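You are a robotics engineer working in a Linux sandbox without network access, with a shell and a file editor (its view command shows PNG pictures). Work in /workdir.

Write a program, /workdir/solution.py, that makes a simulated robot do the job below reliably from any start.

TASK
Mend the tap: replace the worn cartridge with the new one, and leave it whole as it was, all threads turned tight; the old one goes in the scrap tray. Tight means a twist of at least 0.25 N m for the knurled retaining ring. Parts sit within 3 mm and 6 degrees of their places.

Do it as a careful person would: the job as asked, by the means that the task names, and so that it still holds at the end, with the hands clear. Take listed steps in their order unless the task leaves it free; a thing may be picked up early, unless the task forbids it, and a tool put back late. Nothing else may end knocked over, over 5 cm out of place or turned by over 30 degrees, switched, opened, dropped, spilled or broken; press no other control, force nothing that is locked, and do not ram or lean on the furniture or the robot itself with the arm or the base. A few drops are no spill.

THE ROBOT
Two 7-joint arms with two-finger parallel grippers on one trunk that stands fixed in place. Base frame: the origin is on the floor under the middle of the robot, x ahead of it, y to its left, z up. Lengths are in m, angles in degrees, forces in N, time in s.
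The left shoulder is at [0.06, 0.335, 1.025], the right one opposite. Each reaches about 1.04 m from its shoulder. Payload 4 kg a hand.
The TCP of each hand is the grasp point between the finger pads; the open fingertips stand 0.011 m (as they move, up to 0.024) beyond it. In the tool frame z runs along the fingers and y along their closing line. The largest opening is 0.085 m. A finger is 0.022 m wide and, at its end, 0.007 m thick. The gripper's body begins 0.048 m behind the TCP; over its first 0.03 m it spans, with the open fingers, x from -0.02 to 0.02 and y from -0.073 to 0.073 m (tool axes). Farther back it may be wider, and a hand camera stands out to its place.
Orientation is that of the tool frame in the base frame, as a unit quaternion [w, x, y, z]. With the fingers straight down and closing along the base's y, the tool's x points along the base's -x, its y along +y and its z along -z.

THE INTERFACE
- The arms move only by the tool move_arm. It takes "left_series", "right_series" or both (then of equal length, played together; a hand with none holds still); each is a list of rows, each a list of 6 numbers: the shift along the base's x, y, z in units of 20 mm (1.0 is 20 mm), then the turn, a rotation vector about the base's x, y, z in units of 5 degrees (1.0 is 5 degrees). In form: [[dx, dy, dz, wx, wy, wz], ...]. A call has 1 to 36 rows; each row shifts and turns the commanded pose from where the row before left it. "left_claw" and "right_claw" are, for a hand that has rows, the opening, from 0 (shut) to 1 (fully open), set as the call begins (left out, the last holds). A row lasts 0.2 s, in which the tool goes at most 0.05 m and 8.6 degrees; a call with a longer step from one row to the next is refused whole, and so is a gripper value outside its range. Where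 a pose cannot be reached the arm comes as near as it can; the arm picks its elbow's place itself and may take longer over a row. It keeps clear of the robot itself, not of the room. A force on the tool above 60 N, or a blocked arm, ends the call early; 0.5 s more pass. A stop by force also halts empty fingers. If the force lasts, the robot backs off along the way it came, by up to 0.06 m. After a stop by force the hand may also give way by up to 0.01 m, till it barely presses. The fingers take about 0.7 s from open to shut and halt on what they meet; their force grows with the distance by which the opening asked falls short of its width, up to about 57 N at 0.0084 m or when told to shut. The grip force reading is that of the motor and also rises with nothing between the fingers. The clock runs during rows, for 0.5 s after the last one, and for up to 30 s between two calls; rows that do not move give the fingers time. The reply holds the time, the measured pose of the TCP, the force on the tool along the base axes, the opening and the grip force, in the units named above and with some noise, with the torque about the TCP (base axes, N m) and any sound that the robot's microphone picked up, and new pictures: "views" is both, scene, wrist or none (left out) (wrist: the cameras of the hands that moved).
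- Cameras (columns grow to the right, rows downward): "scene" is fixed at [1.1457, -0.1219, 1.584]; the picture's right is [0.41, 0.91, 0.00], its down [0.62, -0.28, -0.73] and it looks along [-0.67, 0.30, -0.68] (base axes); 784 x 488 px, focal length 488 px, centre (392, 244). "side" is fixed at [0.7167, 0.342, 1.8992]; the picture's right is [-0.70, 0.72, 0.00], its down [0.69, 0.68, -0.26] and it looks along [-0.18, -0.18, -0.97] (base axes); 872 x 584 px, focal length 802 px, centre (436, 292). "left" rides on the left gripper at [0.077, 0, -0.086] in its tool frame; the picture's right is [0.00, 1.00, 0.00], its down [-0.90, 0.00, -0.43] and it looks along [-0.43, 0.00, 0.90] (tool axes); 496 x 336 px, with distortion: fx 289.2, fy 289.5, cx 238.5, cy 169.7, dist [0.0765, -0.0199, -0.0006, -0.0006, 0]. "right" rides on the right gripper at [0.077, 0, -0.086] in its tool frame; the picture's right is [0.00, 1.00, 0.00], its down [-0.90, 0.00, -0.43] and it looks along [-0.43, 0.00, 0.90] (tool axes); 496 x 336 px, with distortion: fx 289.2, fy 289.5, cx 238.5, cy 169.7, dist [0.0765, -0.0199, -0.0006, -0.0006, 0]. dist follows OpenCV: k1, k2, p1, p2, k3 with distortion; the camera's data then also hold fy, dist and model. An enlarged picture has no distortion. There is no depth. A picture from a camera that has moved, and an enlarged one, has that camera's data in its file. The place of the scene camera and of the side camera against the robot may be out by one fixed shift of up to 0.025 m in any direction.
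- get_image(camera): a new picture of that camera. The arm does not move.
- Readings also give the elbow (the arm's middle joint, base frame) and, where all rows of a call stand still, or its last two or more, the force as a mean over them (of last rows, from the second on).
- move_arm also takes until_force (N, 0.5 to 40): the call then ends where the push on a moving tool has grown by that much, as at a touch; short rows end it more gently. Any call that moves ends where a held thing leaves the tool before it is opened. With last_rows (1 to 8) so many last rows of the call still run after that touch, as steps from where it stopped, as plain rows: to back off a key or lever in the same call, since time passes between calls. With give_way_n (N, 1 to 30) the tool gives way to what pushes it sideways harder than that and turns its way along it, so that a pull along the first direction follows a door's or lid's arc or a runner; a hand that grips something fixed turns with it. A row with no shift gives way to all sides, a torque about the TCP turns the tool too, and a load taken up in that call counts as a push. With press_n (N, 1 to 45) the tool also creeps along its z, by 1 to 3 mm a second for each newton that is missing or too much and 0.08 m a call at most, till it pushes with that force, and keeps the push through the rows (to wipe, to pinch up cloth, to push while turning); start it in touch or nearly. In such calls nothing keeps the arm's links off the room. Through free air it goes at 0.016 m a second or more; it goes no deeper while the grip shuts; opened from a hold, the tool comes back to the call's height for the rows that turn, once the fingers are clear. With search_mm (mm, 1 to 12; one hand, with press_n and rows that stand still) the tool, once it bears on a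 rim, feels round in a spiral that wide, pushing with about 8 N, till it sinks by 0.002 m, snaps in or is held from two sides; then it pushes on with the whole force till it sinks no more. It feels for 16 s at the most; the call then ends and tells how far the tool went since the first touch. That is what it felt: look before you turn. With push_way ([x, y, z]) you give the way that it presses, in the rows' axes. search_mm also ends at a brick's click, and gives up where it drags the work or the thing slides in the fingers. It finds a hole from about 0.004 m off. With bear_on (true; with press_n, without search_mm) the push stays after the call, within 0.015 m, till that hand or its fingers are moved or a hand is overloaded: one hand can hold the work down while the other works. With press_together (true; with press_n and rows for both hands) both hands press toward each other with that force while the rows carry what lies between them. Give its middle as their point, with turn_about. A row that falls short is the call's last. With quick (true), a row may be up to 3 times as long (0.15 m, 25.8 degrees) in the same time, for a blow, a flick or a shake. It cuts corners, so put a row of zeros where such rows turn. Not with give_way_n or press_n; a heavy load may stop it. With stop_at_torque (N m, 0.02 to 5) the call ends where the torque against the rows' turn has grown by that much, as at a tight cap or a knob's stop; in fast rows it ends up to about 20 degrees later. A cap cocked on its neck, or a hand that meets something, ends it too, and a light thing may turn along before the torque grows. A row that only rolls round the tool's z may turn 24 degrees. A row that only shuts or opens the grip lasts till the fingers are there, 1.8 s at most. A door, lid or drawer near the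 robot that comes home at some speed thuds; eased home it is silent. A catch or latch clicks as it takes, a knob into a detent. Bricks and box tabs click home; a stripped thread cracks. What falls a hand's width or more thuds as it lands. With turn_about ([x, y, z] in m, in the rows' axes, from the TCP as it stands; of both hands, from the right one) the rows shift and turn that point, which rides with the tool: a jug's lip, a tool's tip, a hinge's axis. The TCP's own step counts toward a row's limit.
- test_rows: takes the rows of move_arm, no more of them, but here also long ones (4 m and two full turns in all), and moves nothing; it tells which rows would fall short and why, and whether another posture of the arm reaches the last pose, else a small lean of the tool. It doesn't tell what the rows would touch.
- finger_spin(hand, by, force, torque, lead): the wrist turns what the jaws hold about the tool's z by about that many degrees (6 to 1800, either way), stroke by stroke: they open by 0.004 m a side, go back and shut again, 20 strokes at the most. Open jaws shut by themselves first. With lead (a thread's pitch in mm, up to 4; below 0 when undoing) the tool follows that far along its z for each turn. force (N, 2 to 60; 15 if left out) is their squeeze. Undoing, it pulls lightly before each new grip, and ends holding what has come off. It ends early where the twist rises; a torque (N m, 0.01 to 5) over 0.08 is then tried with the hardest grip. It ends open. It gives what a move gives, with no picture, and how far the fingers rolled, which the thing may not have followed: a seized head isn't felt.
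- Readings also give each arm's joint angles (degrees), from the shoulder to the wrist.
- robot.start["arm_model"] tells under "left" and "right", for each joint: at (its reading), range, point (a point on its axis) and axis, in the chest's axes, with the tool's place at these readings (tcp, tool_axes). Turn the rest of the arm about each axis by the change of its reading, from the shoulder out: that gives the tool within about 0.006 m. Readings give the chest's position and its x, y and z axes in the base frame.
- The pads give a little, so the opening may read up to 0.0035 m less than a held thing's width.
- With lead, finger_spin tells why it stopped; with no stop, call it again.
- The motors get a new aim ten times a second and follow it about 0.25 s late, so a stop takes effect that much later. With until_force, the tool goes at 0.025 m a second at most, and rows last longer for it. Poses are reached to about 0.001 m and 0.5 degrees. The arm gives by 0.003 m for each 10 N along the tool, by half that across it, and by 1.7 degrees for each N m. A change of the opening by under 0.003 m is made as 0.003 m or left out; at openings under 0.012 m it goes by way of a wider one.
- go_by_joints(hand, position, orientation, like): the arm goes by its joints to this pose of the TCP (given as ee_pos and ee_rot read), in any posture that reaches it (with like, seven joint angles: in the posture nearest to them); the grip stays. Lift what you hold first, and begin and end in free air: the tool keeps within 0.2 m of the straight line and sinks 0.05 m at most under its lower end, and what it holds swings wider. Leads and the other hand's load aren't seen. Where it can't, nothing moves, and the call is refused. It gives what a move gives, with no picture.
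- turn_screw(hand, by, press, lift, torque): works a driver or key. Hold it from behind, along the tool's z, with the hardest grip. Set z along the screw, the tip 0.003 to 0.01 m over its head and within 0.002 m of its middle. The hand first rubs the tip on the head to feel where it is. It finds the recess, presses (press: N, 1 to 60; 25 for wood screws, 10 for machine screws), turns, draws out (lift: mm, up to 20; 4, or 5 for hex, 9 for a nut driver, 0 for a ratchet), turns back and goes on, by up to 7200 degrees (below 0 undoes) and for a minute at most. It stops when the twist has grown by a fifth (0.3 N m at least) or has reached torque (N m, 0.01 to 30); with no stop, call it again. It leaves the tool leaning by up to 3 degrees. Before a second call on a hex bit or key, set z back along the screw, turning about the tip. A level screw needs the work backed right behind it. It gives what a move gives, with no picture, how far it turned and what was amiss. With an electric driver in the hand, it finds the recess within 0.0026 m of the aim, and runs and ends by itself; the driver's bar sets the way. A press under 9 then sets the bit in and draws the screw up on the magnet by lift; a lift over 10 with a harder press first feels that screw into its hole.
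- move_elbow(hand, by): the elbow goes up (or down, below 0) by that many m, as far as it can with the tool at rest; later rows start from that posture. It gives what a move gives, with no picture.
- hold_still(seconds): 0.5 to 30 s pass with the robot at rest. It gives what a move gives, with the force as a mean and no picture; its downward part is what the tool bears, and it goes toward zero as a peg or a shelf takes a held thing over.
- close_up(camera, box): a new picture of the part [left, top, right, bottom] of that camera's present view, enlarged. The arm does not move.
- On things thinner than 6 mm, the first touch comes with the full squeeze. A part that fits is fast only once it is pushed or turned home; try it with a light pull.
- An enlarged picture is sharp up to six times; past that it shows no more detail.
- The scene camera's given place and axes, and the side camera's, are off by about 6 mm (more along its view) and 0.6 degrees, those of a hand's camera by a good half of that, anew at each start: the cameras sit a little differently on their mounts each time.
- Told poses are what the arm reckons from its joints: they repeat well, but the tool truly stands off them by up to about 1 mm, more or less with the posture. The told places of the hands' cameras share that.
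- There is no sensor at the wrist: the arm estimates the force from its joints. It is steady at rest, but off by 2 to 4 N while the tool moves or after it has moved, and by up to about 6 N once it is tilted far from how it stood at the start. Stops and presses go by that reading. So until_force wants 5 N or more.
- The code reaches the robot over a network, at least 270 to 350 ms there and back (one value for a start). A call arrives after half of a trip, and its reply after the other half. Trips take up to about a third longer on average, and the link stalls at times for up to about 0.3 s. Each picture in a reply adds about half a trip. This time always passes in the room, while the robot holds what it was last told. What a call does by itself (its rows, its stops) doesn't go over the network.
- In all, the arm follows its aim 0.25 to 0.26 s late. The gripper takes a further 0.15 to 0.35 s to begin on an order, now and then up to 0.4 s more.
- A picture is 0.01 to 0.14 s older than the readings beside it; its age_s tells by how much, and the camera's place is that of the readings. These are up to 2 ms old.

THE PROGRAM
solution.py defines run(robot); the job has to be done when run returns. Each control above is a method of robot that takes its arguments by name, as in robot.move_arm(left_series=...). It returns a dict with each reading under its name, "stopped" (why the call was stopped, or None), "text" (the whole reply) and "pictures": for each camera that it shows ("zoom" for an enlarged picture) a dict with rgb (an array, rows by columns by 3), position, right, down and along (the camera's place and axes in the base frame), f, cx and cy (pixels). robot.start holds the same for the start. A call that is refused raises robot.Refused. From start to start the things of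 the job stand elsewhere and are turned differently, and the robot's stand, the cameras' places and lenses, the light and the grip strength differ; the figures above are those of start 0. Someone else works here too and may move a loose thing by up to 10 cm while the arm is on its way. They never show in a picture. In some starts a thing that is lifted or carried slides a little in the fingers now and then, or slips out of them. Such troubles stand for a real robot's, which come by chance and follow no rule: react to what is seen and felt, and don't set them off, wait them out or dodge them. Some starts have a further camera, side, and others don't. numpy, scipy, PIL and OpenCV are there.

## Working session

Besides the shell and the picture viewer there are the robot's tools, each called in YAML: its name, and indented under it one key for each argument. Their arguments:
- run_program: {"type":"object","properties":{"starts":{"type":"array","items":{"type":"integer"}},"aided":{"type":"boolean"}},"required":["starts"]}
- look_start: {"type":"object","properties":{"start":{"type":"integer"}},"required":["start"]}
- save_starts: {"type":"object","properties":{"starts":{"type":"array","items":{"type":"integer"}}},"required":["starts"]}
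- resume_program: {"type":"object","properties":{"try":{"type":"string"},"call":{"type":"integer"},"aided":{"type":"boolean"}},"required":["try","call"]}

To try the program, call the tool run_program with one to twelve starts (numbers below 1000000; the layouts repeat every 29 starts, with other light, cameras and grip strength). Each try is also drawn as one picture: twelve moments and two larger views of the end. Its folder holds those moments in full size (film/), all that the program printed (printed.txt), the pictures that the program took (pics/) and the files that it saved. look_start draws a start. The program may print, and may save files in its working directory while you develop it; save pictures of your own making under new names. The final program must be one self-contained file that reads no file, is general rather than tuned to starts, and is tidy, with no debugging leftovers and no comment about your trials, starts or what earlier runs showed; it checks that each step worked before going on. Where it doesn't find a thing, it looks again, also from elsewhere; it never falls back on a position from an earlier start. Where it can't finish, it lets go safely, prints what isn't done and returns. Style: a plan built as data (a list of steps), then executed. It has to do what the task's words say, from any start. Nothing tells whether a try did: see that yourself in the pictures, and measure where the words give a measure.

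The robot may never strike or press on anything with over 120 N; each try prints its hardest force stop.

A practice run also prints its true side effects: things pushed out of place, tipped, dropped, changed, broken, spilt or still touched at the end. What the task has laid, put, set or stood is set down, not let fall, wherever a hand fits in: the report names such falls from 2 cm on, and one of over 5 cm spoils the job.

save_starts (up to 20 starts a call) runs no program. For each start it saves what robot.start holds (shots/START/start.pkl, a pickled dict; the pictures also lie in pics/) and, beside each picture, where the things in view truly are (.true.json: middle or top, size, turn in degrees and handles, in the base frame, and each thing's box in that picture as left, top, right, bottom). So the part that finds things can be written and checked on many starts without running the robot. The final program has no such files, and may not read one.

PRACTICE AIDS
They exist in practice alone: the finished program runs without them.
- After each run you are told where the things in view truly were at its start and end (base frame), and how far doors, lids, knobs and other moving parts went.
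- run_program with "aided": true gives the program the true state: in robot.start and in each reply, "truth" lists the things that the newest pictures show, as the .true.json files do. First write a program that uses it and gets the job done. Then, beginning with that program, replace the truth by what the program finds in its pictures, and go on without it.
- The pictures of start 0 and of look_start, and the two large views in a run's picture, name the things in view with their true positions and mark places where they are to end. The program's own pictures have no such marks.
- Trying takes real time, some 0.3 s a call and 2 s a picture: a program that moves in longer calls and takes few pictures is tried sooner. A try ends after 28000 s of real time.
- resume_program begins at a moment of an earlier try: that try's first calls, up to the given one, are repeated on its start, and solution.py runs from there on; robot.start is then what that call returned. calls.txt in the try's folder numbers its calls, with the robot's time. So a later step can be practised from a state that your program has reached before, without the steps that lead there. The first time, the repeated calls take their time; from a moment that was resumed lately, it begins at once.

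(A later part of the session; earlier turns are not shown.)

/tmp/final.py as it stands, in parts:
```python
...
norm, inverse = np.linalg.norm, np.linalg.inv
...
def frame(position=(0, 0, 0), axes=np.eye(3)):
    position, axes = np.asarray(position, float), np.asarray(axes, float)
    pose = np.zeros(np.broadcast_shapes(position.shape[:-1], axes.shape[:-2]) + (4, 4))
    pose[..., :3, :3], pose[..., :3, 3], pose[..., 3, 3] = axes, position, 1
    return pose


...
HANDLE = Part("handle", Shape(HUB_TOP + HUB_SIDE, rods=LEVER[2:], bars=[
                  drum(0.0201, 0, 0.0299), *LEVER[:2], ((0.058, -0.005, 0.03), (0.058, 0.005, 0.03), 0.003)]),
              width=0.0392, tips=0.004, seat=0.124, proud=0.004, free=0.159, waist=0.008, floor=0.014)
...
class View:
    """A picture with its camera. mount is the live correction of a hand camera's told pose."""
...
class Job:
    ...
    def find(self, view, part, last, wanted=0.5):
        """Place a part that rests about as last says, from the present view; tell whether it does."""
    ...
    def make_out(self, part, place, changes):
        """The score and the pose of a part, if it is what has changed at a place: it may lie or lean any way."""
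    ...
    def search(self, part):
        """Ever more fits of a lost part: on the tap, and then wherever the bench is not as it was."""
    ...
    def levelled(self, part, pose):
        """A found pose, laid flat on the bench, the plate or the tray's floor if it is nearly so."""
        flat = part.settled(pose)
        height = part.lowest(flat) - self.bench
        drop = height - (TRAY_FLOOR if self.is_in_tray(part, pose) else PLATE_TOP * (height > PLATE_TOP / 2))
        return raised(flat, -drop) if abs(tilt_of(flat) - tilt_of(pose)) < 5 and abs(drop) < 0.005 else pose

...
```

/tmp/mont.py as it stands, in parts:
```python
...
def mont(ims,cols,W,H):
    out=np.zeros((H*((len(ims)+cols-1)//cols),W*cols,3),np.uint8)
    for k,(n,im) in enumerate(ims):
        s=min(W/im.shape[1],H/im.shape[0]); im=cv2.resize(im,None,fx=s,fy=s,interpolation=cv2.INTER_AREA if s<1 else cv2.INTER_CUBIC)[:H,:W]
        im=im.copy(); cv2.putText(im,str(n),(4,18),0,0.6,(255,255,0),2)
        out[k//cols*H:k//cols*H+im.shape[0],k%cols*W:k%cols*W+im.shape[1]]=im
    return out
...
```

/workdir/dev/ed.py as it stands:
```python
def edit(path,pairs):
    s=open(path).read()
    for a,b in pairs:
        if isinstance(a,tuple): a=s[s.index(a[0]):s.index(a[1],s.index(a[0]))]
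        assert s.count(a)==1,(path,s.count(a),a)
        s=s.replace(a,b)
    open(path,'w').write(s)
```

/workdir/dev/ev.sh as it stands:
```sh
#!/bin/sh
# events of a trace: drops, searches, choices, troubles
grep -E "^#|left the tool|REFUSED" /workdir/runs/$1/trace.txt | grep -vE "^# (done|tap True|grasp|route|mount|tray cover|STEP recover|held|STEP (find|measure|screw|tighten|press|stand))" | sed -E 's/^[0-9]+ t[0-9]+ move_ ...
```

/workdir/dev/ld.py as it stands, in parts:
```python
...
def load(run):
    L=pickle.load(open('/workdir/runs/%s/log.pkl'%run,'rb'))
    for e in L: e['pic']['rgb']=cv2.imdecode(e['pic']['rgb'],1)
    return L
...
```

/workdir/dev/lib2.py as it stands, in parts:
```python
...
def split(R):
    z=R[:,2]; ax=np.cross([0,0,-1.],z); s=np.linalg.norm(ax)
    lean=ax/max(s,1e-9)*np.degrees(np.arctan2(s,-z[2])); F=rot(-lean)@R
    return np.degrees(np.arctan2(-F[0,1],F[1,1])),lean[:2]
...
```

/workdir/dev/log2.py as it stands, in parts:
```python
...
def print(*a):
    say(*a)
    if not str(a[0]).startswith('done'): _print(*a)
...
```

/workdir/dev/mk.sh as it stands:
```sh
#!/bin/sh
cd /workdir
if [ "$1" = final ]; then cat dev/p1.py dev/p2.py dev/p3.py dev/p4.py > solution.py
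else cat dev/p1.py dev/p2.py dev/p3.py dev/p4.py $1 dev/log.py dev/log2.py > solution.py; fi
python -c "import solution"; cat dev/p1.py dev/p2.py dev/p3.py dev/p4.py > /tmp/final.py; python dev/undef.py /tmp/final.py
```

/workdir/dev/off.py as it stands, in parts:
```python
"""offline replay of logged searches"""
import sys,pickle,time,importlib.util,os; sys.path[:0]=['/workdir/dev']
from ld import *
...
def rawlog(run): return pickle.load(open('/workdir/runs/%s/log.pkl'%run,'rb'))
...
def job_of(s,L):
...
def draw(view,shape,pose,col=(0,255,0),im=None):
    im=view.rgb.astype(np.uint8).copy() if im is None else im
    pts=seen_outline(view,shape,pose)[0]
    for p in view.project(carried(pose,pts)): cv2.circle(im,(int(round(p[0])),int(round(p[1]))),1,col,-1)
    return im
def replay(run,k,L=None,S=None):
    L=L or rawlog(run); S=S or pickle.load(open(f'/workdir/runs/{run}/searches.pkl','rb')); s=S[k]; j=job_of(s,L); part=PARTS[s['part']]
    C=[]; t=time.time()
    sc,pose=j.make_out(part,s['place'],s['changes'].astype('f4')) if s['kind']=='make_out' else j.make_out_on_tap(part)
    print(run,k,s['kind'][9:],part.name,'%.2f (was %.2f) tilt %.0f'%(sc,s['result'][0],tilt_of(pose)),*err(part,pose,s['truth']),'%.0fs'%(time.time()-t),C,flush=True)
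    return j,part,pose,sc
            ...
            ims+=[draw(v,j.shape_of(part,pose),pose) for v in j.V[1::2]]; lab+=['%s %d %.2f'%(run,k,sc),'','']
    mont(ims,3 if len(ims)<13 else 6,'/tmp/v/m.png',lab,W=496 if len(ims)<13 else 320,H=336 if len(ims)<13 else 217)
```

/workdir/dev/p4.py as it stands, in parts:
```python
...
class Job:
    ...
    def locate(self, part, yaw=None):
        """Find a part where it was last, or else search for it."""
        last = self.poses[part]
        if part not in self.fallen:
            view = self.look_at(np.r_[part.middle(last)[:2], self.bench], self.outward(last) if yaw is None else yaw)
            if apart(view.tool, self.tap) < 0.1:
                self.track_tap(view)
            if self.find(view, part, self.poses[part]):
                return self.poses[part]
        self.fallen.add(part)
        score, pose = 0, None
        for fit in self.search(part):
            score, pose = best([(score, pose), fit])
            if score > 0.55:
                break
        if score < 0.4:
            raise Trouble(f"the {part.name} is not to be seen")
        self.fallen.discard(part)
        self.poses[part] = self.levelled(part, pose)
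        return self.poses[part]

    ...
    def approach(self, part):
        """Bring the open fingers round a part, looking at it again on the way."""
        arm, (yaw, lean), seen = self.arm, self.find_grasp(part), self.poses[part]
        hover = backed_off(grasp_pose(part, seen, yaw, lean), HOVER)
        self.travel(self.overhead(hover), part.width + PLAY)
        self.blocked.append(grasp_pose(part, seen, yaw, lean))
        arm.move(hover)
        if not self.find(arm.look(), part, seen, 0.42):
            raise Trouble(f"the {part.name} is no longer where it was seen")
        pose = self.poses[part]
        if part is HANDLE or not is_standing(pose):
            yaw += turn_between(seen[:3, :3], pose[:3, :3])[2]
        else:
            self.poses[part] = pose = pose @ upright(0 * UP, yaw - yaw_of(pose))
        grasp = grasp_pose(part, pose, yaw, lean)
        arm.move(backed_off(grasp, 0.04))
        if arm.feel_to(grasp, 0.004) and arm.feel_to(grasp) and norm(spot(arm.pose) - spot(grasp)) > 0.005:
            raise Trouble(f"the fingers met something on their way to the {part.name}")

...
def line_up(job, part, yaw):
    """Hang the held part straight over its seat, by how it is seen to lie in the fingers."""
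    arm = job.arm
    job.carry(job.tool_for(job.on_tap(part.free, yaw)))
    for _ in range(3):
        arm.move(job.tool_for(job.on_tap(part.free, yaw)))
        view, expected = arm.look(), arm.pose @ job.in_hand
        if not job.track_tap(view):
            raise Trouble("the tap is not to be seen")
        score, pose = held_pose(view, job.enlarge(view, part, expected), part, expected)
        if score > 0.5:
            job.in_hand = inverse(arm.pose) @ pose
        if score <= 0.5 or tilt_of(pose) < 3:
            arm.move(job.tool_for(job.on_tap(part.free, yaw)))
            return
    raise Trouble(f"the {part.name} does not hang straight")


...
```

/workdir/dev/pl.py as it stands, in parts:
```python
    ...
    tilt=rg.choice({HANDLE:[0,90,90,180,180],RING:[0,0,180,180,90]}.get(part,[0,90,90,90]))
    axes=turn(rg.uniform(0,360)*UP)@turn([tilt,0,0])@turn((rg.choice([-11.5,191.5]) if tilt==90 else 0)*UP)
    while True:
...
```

```bash
cd /workdir; cat > /tmp/st.py <<'E'
import glob,re,collections,numpy as np
D=collections.defaultdict(list)
for f in sorted(glob.glob('/workdir/runs/0[3-5]*/trace.txt')):
    if int(f.split('/')[3][:3])<31: continue
    for l in open(f):
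        m=re.match(r'# (pin |find) (handle|ring|worn|new)[a-z ]* \[([0-9.]+)\] (.*)',l)
        if m and 'over seat' not in l:
            e=re.search(r'err (\[.*?\]) true tilt (\d+)',m[4]); t=re.search(r'tilt ([0-9.]+)',m[4])
            k='None' if m[4].startswith('None') else 'noT' if not e else 'good' if np.linalg.norm(eval(e[1]))<5 and abs(float(t[1])-int(e[2]))<15 else 'BAD'
            D[m[1],m[2],k].append(float(m[3]))
        m=re.match(r'# make_out(_on_tap)? (handle|ring|worn|new)[a-z ]* at .*? ([0-9.]+) \d+s .*? tilt ([0-9.]+) err (\[.*?\]) true tilt (\d+)',l)
        if m: D['make',m[2],'good' if np.linalg.norm(eval(m[5]))<6 and abs(float(m[4])-int(m[6]))<20 else 'BAD'].append(float(m[3]))
for k in sorted(D):
    v=sorted(D[k])
    if k[2]!='noT': print(k,len(v),v[:9] if k[2]=='good' else v[-12:])
E
python3 /tmp/st.py; grep -n "def merit" -A16 dev/p2.py
```

```text
('find', 'handle', 'BAD') 5 [0.56, 0.62, 0.68, 0.68, 0.76]
('find', 'handle', 'None') 32 [0.43, 0.45, 0.47, 0.49, 0.49, 0.49, 0.49, 0.5, 0.51, 0.54, 0.54, 0.55]
('find', 'handle', 'good') 100 [0.29, 0.37, 0.39, 0.48, 0.52, 0.54, 0.54, 0.54, 0.55]
('find', 'new', 'None') 1 [0.14]
('find', 'new', 'good') 98 [0.7, 0.74, 0.76, 0.76, 0.76, 0.78, 0.78, 0.79, 0.79]
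('find', 'ring', 'None') 9 [0.06, 0.09, 0.15, 0.27, 0.45, 0.45, 0.46, 0.53, 0.54]
('find', 'ring', 'good') 86 [0.51, 0.54, 0.57, 0.61, 0.64, 0.66, 0.66, 0.68, 0.68]
('find', 'worn', 'good') 10 [0.71, 0.74, 0.74, 0.76, 0.76, 0.79, 0.8, 0.8, 0.83]
('make', 'handle', 'BAD') 160 [0.39, 0.39, 0.39, 0.4, 0.41, 0.41, 0.41, 0.42, 0.43, 0.43, 0.44, 0.45]
('make', 'handle', 'good') 76 [0.35, 0.37, 0.39, 0.42, 0.43, 0.44, 0.44, 0.45, 0.46]
('make', 'new', 'BAD') 16 [0.0, 0.0, 0.0, 0.0, 0.0, 0.0, 0.0, 0.0, 0.0, 0.0, 0.0, 0.0]
('make', 'new', 'good') 29 [0.59, 0.6, 0.61, 0.66, 0.68, 0.69, 0.69, 0.69, 0.69]
('make', 'ring', 'BAD') 14 [0.31, 0.33, 0.33, 0.33, 0.34, 0.34, 0.34, 0.37, 0.37, 0.37, 0.4, 0.71]
('make', 'ring', 'good') 38 [0.62, 0.62, 0.63, 0.63, 0.64, 0.64, 0.64, 0.64, 0.65]
('make', 'worn', 'BAD') 47 [0.25, 0.25, 0.25, 0.26, 0.26, 0.26, 0.26, 0.26, 0.27, 0.29, 0.29, 0.36]
('make', 'worn', 'good') 13 [0.65, 0.72, 0.72, 0.75, 0.75, 0.75, 0.77, 0.77, 0.77]
('pin ', 'handle', 'BAD') 5 [0.47, 0.6, 0.62, 0.66, 0.73]
('pin ', 'handle', 'None') 5 [0.12, 0.15, 0.24, 0.35, 0.41]
('pin ', 'handle', 'good') 89 [0.37, 0.4, 0.42, 0.43, 0.44, 0.45, 0.45, 0.48, 0.48]
('pin ', 'new', 'good') 69 [0.77, 0.78, 0.78, 0.79, 0.79, 0.8, 0.8, 0.81, 0.81]
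('pin ', 'ring', 'BAD') 1 [0.5]
('pin ', 'ring', 'None') 1 [0.12]
('pin ', 'ring', 'good') 75 [0.64, 0.65, 0.67, 0.68, 0.69, 0.69, 0.71, 0.71, 0.71]
('pin ', 'worn', 'good') 10 [0.78, 0.79, 0.8, 0.82, 0.83, 0.83, 0.84, 0.85, 0.85]
338:def merit(views, shape, start, play, reaches):
339-    """Fit a pose, and rate it by both the place and the direction of the edges."""
340-    pose, _ = refine(views, shape, start, np.array(play), reaches)
341-    pose = best_of(views, shape, pose @ upright(0 * UP, span(6 * abs(pose[2, 2]), 0.5)))[1]
342-    pose, share = refine(views, shape, pose, np.array(play), (0.0005,))
343-    return (share + best_of(views, shape, pose[None])[0]) / 2, pose
344-
345-
346-def best(fits):
347-    """Of pairs of a score and a pose, the one that scores highest."""
348-    return max(fits, key=lambda fit: fit[0])
349-
350-
351-def ranked(fits, count=None):
352-    """The poses of the best fits."""
353-    return [pose for _, pose in sorted(fits, key=lambda fit: -fit[0])[:count]]
354-
```

```bash
cd /workdir; cat > /tmp/d6.py <<'E'
import sys,json,glob; sys.path[:0]=['/workdir/dev']
from off import *
cam=frame([0.077,0,-0.086],np.column_stack([[0,1,0],[-0.9026,0,-0.4305],[-0.4305,0,0.9026]]))
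run='053_start1012'; S=pickle.load(open(f'/workdir/runs/{run}/searches.pkl','rb')); L=rawlog(run)[:1]
def V(n,j,tool=None):
    f=glob.glob(f'/workdir/runs/051_start1012/pics/{n}_*.json')[0]; p=json.load(open(f)); p['rgb']=cv2.imread(f[:-4]+'png')[...,::-1]
    if tool is None: tool=View(p).told@inverse(cam)
    return View(p,j.arm.mount,tool,0.0612)
M=[]; m0=F.merit
def mm(*a):
    r=m0(*a); M.append(round(float(r[0]),2)); return r
F.merit=mm; ims=[]
for n in (296,421,649,875):
    s=S[8]; j=job_of(s,L); j.fallen=set(); pose=j.levelled(HANDLE,s['result'][1]); j.poses[HANDLE]=pose
    v=V(n,j); c=V(n+1+(n==296),j,v.tool); j.enlarge=lambda *a:c; M.clear()
    print(n,j.find(v,HANDLE,pose,0.3),M); ims.append(draw(c,HANDLE.shape,j.poses[HANDLE]))
mont(ims,4,'/tmp/v/m.png',W=372,H=252)
E
python3 /tmp/d6.py
```

```text
296 True [0.45, 0.45]
421 True [0.41, 0.37]
649 False [0.13, 0.16]
875 False [0.03, 0.19]
```

```bash
cd /workdir/dev && python3 - <<'E'
from ed import edit
edit('p4.py',[("part, seen, 0.42)","part, seen, 0.37)"),("            if score > 0.55:\n                break","            if score > 0.5:\n                break")])
edit('pl.py',[("rg.choice([-11.5,191.5])","rg.choice([-11.5,191.5,*np.arange(11.25,180,22.5)])")])
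E
cd /workdir; (PARTS=han timeout 500 python3 dev/pl.py 11 40 > /tmp/pa.txt 2>&1 & PARTS=han timeout 500 python3 dev/pl.py 12 40 > /tmp/pb.txt 2>&1; wait); cat /tmp/pa.txt /tmp/pb.txt | wc -l; grep -hE "STUCK|NOPLACE|LONG|Error" /tmp/pa.txt /tmp/pb.txt | cut -c1-230
```

```text
80
40 hand 90 [ 0.07 -0.  ] shove(l50 0.01)>[10 -2] shove(l50 0.03)>[12 -4] shove(l10 0.03)>[ 9 -4] shove(l50 0.06)>[11 -6] shove(l50 0.01)>[ 5 -9] g6(0.10) p90(0.00) g54(0.00) p176(0.00) LONG 16s
38 hand 180 [ 0.06 -0.03] shove(l50 0.03)>[ 7 -6] shove(l10 0.02)>[10 -4] shove(l10 0.04)>[13 -4] shove(l50 0.10)>[13 -7] shove(l10 0.02)>[ 4 -8] shove(l10 0.02)>[ -5 -10] shove(l10 0.00)>[ -8 -10] LONG 86s
```

```bash
cd /workdir; echo "052_start1012 33 handle 0.50 0.52 ONE" > dev/resume.txt; sh dev/mk.sh dev/rs.py | tail -1
```

```text
long lines []
```

resume_program:
  try: "051_start1012"
  call: 713
  aided: true

```text
start 1012: the program ran to its end; ended at 4175 s after 703 calls; force stops 0; side effects: none; picture: runs/054_start1012/film.png
truly, at the start (base frame, m): new cartridge middle [0.707, 0.125, 0.885], turned 147.0 degrees; knurled retaining ring middle [0.654, 0.258, 0.962], turned -45.0 degrees; mixer handle middle [0.639, 0.273, 0.991], turned -45.0 degrees; mixer tap scrap top [0.849, 0.069, 0.854], turned -26.0 degrees; mixer tap middle [0.607, 0.284, 0.912], turned -45.0 degrees
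truly, at the end (base frame, m): new cartridge middle [0.707, 0.125, 0.885], turned 147.0 degrees; knurled retaining ring middle [0.654, 0.258, 0.962], turned -45.0 degrees; mixer handle middle [0.504, 0.482, 0.867], turned -68.0 degrees; worn cartridge middle [0.654, 0.258, 0.963], turned -45.0 degrees; mixer tap scrap top [0.849, 0.069, 0.854], turned -26.0 degrees; spotlight with spliced lead middle [0.669, 0.45, 0.88], turned -38.0 degrees; water hammer damper middle [0.308, 0.527, 0.896], turned -45.0 degrees; stop end middle [0.357, 0.612, 0.866], turned -45.0 degrees; damper holder middle [0.308, 0.527, 0.858], turned -45.0 degrees; mixer tap middle [0.607, 0.284, 0.912], turned -45.0 degrees; appliance valve middle [0.308, 0.65, 0.881], turned -20.0 degrees; oak worktop piece middle [0.438, 0.735, 0.87], turned -47.0 degrees; green handwheel middle [0.252, 0.575, 0.861], turned -45.0 degrees; flat pencil middle [0.785, 0.32, 0.853], turned -37.0 degrees; heat gun middle [0.74, 0.673, 0.879], turned -135.0 degrees; heat gun switch middle [0.778, 0.724, 0.904], turned to -0.0 degrees (shut 0.0, open 24.0)
truly, parts that move: handles drawer slides from 0 (shut) to 359 (open) mm: 0 at the start, 0 to 0 on the way, 0 at the end; appliance tester switch turns from 0 (shut) to 24 (open) degrees: -0 at the start, -0 to -0 on the way, -0 at the end; vice jaw slides from 0 (shut) to 60 (open) mm: 30 at the start, 30 to 30 on the way, 30 at the end; vice handle turns from 0 (shut) to 3600 (open) degrees: 1800 at the start, 1800 to 1800 on the way, 1800 at the end; appliance test button slides from 0 (shut) to 4 (open) mm: -0 at the start, -0 to -0 on the way, -0 at the end; wedges drawer slides from 0 (shut) to 133 (open) mm: 0 at the start, 0 to 0 on the way, 0 at the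 end; heat gun switch turns from 0 (shut) to 24 (open) degrees: -0 at the start, -0 to -0 on the way, -0 at the end; odds drawer slides from 0 (shut) to 133 (open) mm: 0 at the start, 0 to 0 on the way, 0 at the end
pull the handle off: it slipped out of the fingers
pull the handle off: the handle is no longer where it was seen
```

```bash
cd /workdir; sh dev/ev.sh $(ls -t runs | head -1) 120 | grep -v " 0\.[12][0-9] [0-9]*s" | head -60
```

```text
STEP put_aside handle after call 33
make_out handle at [0.279, -0.095] 0.48 33s tilt 87.4 err [0.6, -0.3, -1.2] true tilt 88 yaw err -1.3 [(0.48, 87), (0.28
make_out handle at [0.23, -0.102] 0.52 47s tilt 88.2 err [0.2, -0.6, -1.3] true tilt 88 yaw err -0.8 [(0.52, 88), (0.24,
choice handle [0.27, -0.096, 0.033] twist -12 lean 42 crowd 0.014
pin  handle [0.46] tilt 90.0 err [-0.0, -0.4, -0.3] true tilt 88 yaw err 1.6 
place handle tilt 90 inland 0.195 reach 0.47 room 0.070 crowd 0.000
find handle [0.38] None 
make_out handle at [0.268, -0.055] 0.47 33s tilt 87.4 err [0.6, 0.2, -1.6] true tilt 88 yaw err -0.5 [(0.47, 87), (0.22,
find handle [0.38] None 
make_out handle at [0.263, -0.055] 0.46 34s tilt 87.3 err [0.6, 0.1, -1.5] true tilt 88 yaw err -0.6 [(0.46, 87), (0.23,
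choice handle [0.259, -0.052, 0.033] twist -31 lean 50 crowd 0.000
pin  handle [0.43] tilt 90.0 err [0.5, 0.2, -0.3] true tilt 88 yaw err 2.4 
place handle tilt 172 inland 0.185 reach 0.45 room 0.083 crowd 0.009
find handle [0.52] tilt 180.0 err [-0.6, -0.6, -1.8] true tilt 180 yaw err 1.2 
find handle [0.49] None 
make_out handle at [0.271, -0.033] 0.61 30s tilt 179.8 err [-0.1, -0.3, -2.0] true tilt 180 yaw err 0.6 [(0.61, 179), (0
choice handle [0.271, -0.043, 0.012] twist -34 lean 54 crowd 0.000
pin  handle [0.62] tilt 180.0 err [0.2, -0.7, -2.0] true tilt 180 yaw err 0.4 
place handle tilt 94 inland 0.174 reach 0.43 room 0.085 crowd 0.002
find handle [0.42] None 
make_out handle at [0.298, -0.017] 0.48 33s tilt 89.7 err [1.1, -0.5, -0.7] true tilt 90 yaw err 0.2 [(0.48, 89), (0.25,
find handle [0.46] None 
make_out handle at [0.295, -0.017] 0.44 29s tilt 88.6 err [1.1, 0.2, -0.1] true tilt 90 yaw err 0.8 [(0.44, 88), (0.28, 
choice handle [0.298, -0.031, 0.019] twist 64 lean -26 crowd 0.004
pin  handle [0.55] tilt 90.0 err [0.7, -0.2, 0.6] true tilt 90 yaw err 0.2 
SLIP [0.4513, 0.5099, 0.9406]
pull the handle off: it slipped out of the fingers
STEP put_aside handle after call 635
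make_out handle at [0.274, -0.027] 0.58 34s tilt 1.5 err [0.6, -1.1, -1.3] true tilt 0 yaw err 0.5 [(0.58, 1), (0.34, 17
choice handle [0.285, -0.015, 0.022] twist -6 lean 0 crowd 0.000
pin  handle [0.1] None 
pull the handle off: the handle is no longer where it was seen
STEP put_aside handle after call 676
find handle [0.09] None 
make_out handle at [0.286, -0.102] 0.60 35s tilt 0.4 err [0.6, -0.1, -1.5] true tilt 0 yaw err 0.0 [(0.6, 0), (0.34, 178
choice handle [0.284, -0.106, 0.022] twist -38 lean 0 crowd 0.028
pin  handle [0.62] tilt 0.0 err [0.7, -0.4, -1.7] true tilt 0 yaw err -0.5 
place handle tilt 0 inland 0.195 reach 0.47 room 0.070 crowd 0.000
find handle [0.66] tilt 0.0 err [1.5, -0.5, -1.6] true tilt 0 yaw err -0.8 
```

```bash
cd /workdir; sh dev/mk.sh final | tail -3; cp solution.py dev/old/final_055.py; diff solution.py dev/old/final_048.py; grep -nE "open\(|pickle|truth|imwrite|imread|start [0-9]|trial|sleep" solution.py; sed -n 1,22p solution.py; wc -l solution.py
```

```text
unused globals ['run']
unused methods []
long lines []
922,923c922,923
< def setting_lean(part, in_hand, margin=0):
<     """The hand's lean that brings a part nearest to upright when it is set down, and the quarter turns then left.
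---
> def setting_lean(in_hand, margin=0):
>     """The hand's lean that sets a part down as nearly upright as it can, and the quarter turns then left.
926d925
<     A handle on its side with its lever raised has three turns left: the lever bars all grasps but by way of its head.
928,930c927,929
<     lean, ways = np.degrees(np.arctan2(in_hand[0, 2], -in_hand[2, 2])), []
<     for turns, slack in (0, 22), (1, 11), (-1, 11), (2, 11):
<         wanted = wrap(lean + 90 * turns)
---
>     lean = np.degrees(np.arctan2(in_hand[0, 2], -in_hand[2, 2]))
>     for left, slack in (0, 22), (1, 11), (-1, 11), (2, 11):
>         wanted = wrap(lean + 90 * left)
932d930
<         barred = part is HANDLE and abs(turns) == 1 and (leant(0, wanted) @ in_hand[:3, 0])[2] > 0.1
934,935c932,933
<             ways.append((given, 3 if barred else abs(turns), abs(wanted - given)))
<     return min(ways, key=lambda way: way[1])
---
>             break
>     return given, abs(left), abs(wanted - given)
938c936
< def turning_cost(part, pose, yaw, lean):
---
> def turning_cost(pose, yaw, lean):
940c938
<     _, left, tilt = setting_lean(part, leant(yaw, lean).T @ pose[:3, :3], margin=2.5)
---
>     _, left, tilt = setting_lean(leant(yaw, lean).T @ pose[:3, :3], margin=2.5)
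1264c1262
<             if score > 0.5:
---
>             if score > 0.55:
1314c1312
<         return [(yaw, lean, 0.0001 * abs(lean) + turning_cost(part, pose, yaw, lean))
---
>         return [(yaw, lean, 0.0001 * abs(lean) + turning_cost(pose, yaw, lean))
1410c1408
<         if not self.find(arm.look(), part, seen, 0.37):
---
>         if not self.find(arm.look(), part, seen, 0.42):
1497c1495
<         resting = self.held.resting(leant(0, setting_lean(self.held, self.in_hand)[0]) @ self.in_hand[:3, :3])
---
>         resting = self.held.resting(leant(0, setting_lean(self.in_hand)[0]) @ self.in_hand[:3, :3])
1507c1505
<         part, left = self.held, setting_lean(self.held, self.in_hand)[1]
---
>         part, left = self.held, setting_lean(self.in_hand)[1]
1520,1521c1518,1519
<         for anywhere, index in itertools.product((part is WORN or not left, True), np.argsort(costs)[:400]):
<             if self.reaches(tools[index]) and (anywhere or self.can_turn_up(part, poses[index], left)):
---
>         for index in np.argsort(costs)[:400]:
>             if self.reaches(tools[index]) and (part is WORN or not left or self.can_turn_up(part, poses[index], left)):
1529c1527
<         return choice is not None and turning_cost(part, pose, *choice) < 0.12 * left
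---
>         return choice is not None and turning_cost(pose, *choice) < 0.12 * left
"""Mend the tap: strip it, scrap the worn cartridge, fit the new one and build it up again.

The arm nearer to the tap does the work, guided by its hand camera. Things are placed by fitting
their known outlines to the edges in its pictures, and every fit or set-down is ended by touch.
Lengths are in m, angles in degrees, and poses are 4 x 4 matrices in the base frame.
"""
import functools
import itertools
import re
from dataclasses import dataclass, replace

import cv2
import numpy as np
from scipy.optimize import least_squares
from scipy.spatial.transform import Rotation


class Trouble(Exception):
    """A step did not work; it may be tried again."""


class Slip(Trouble):
1822 solution.py
```

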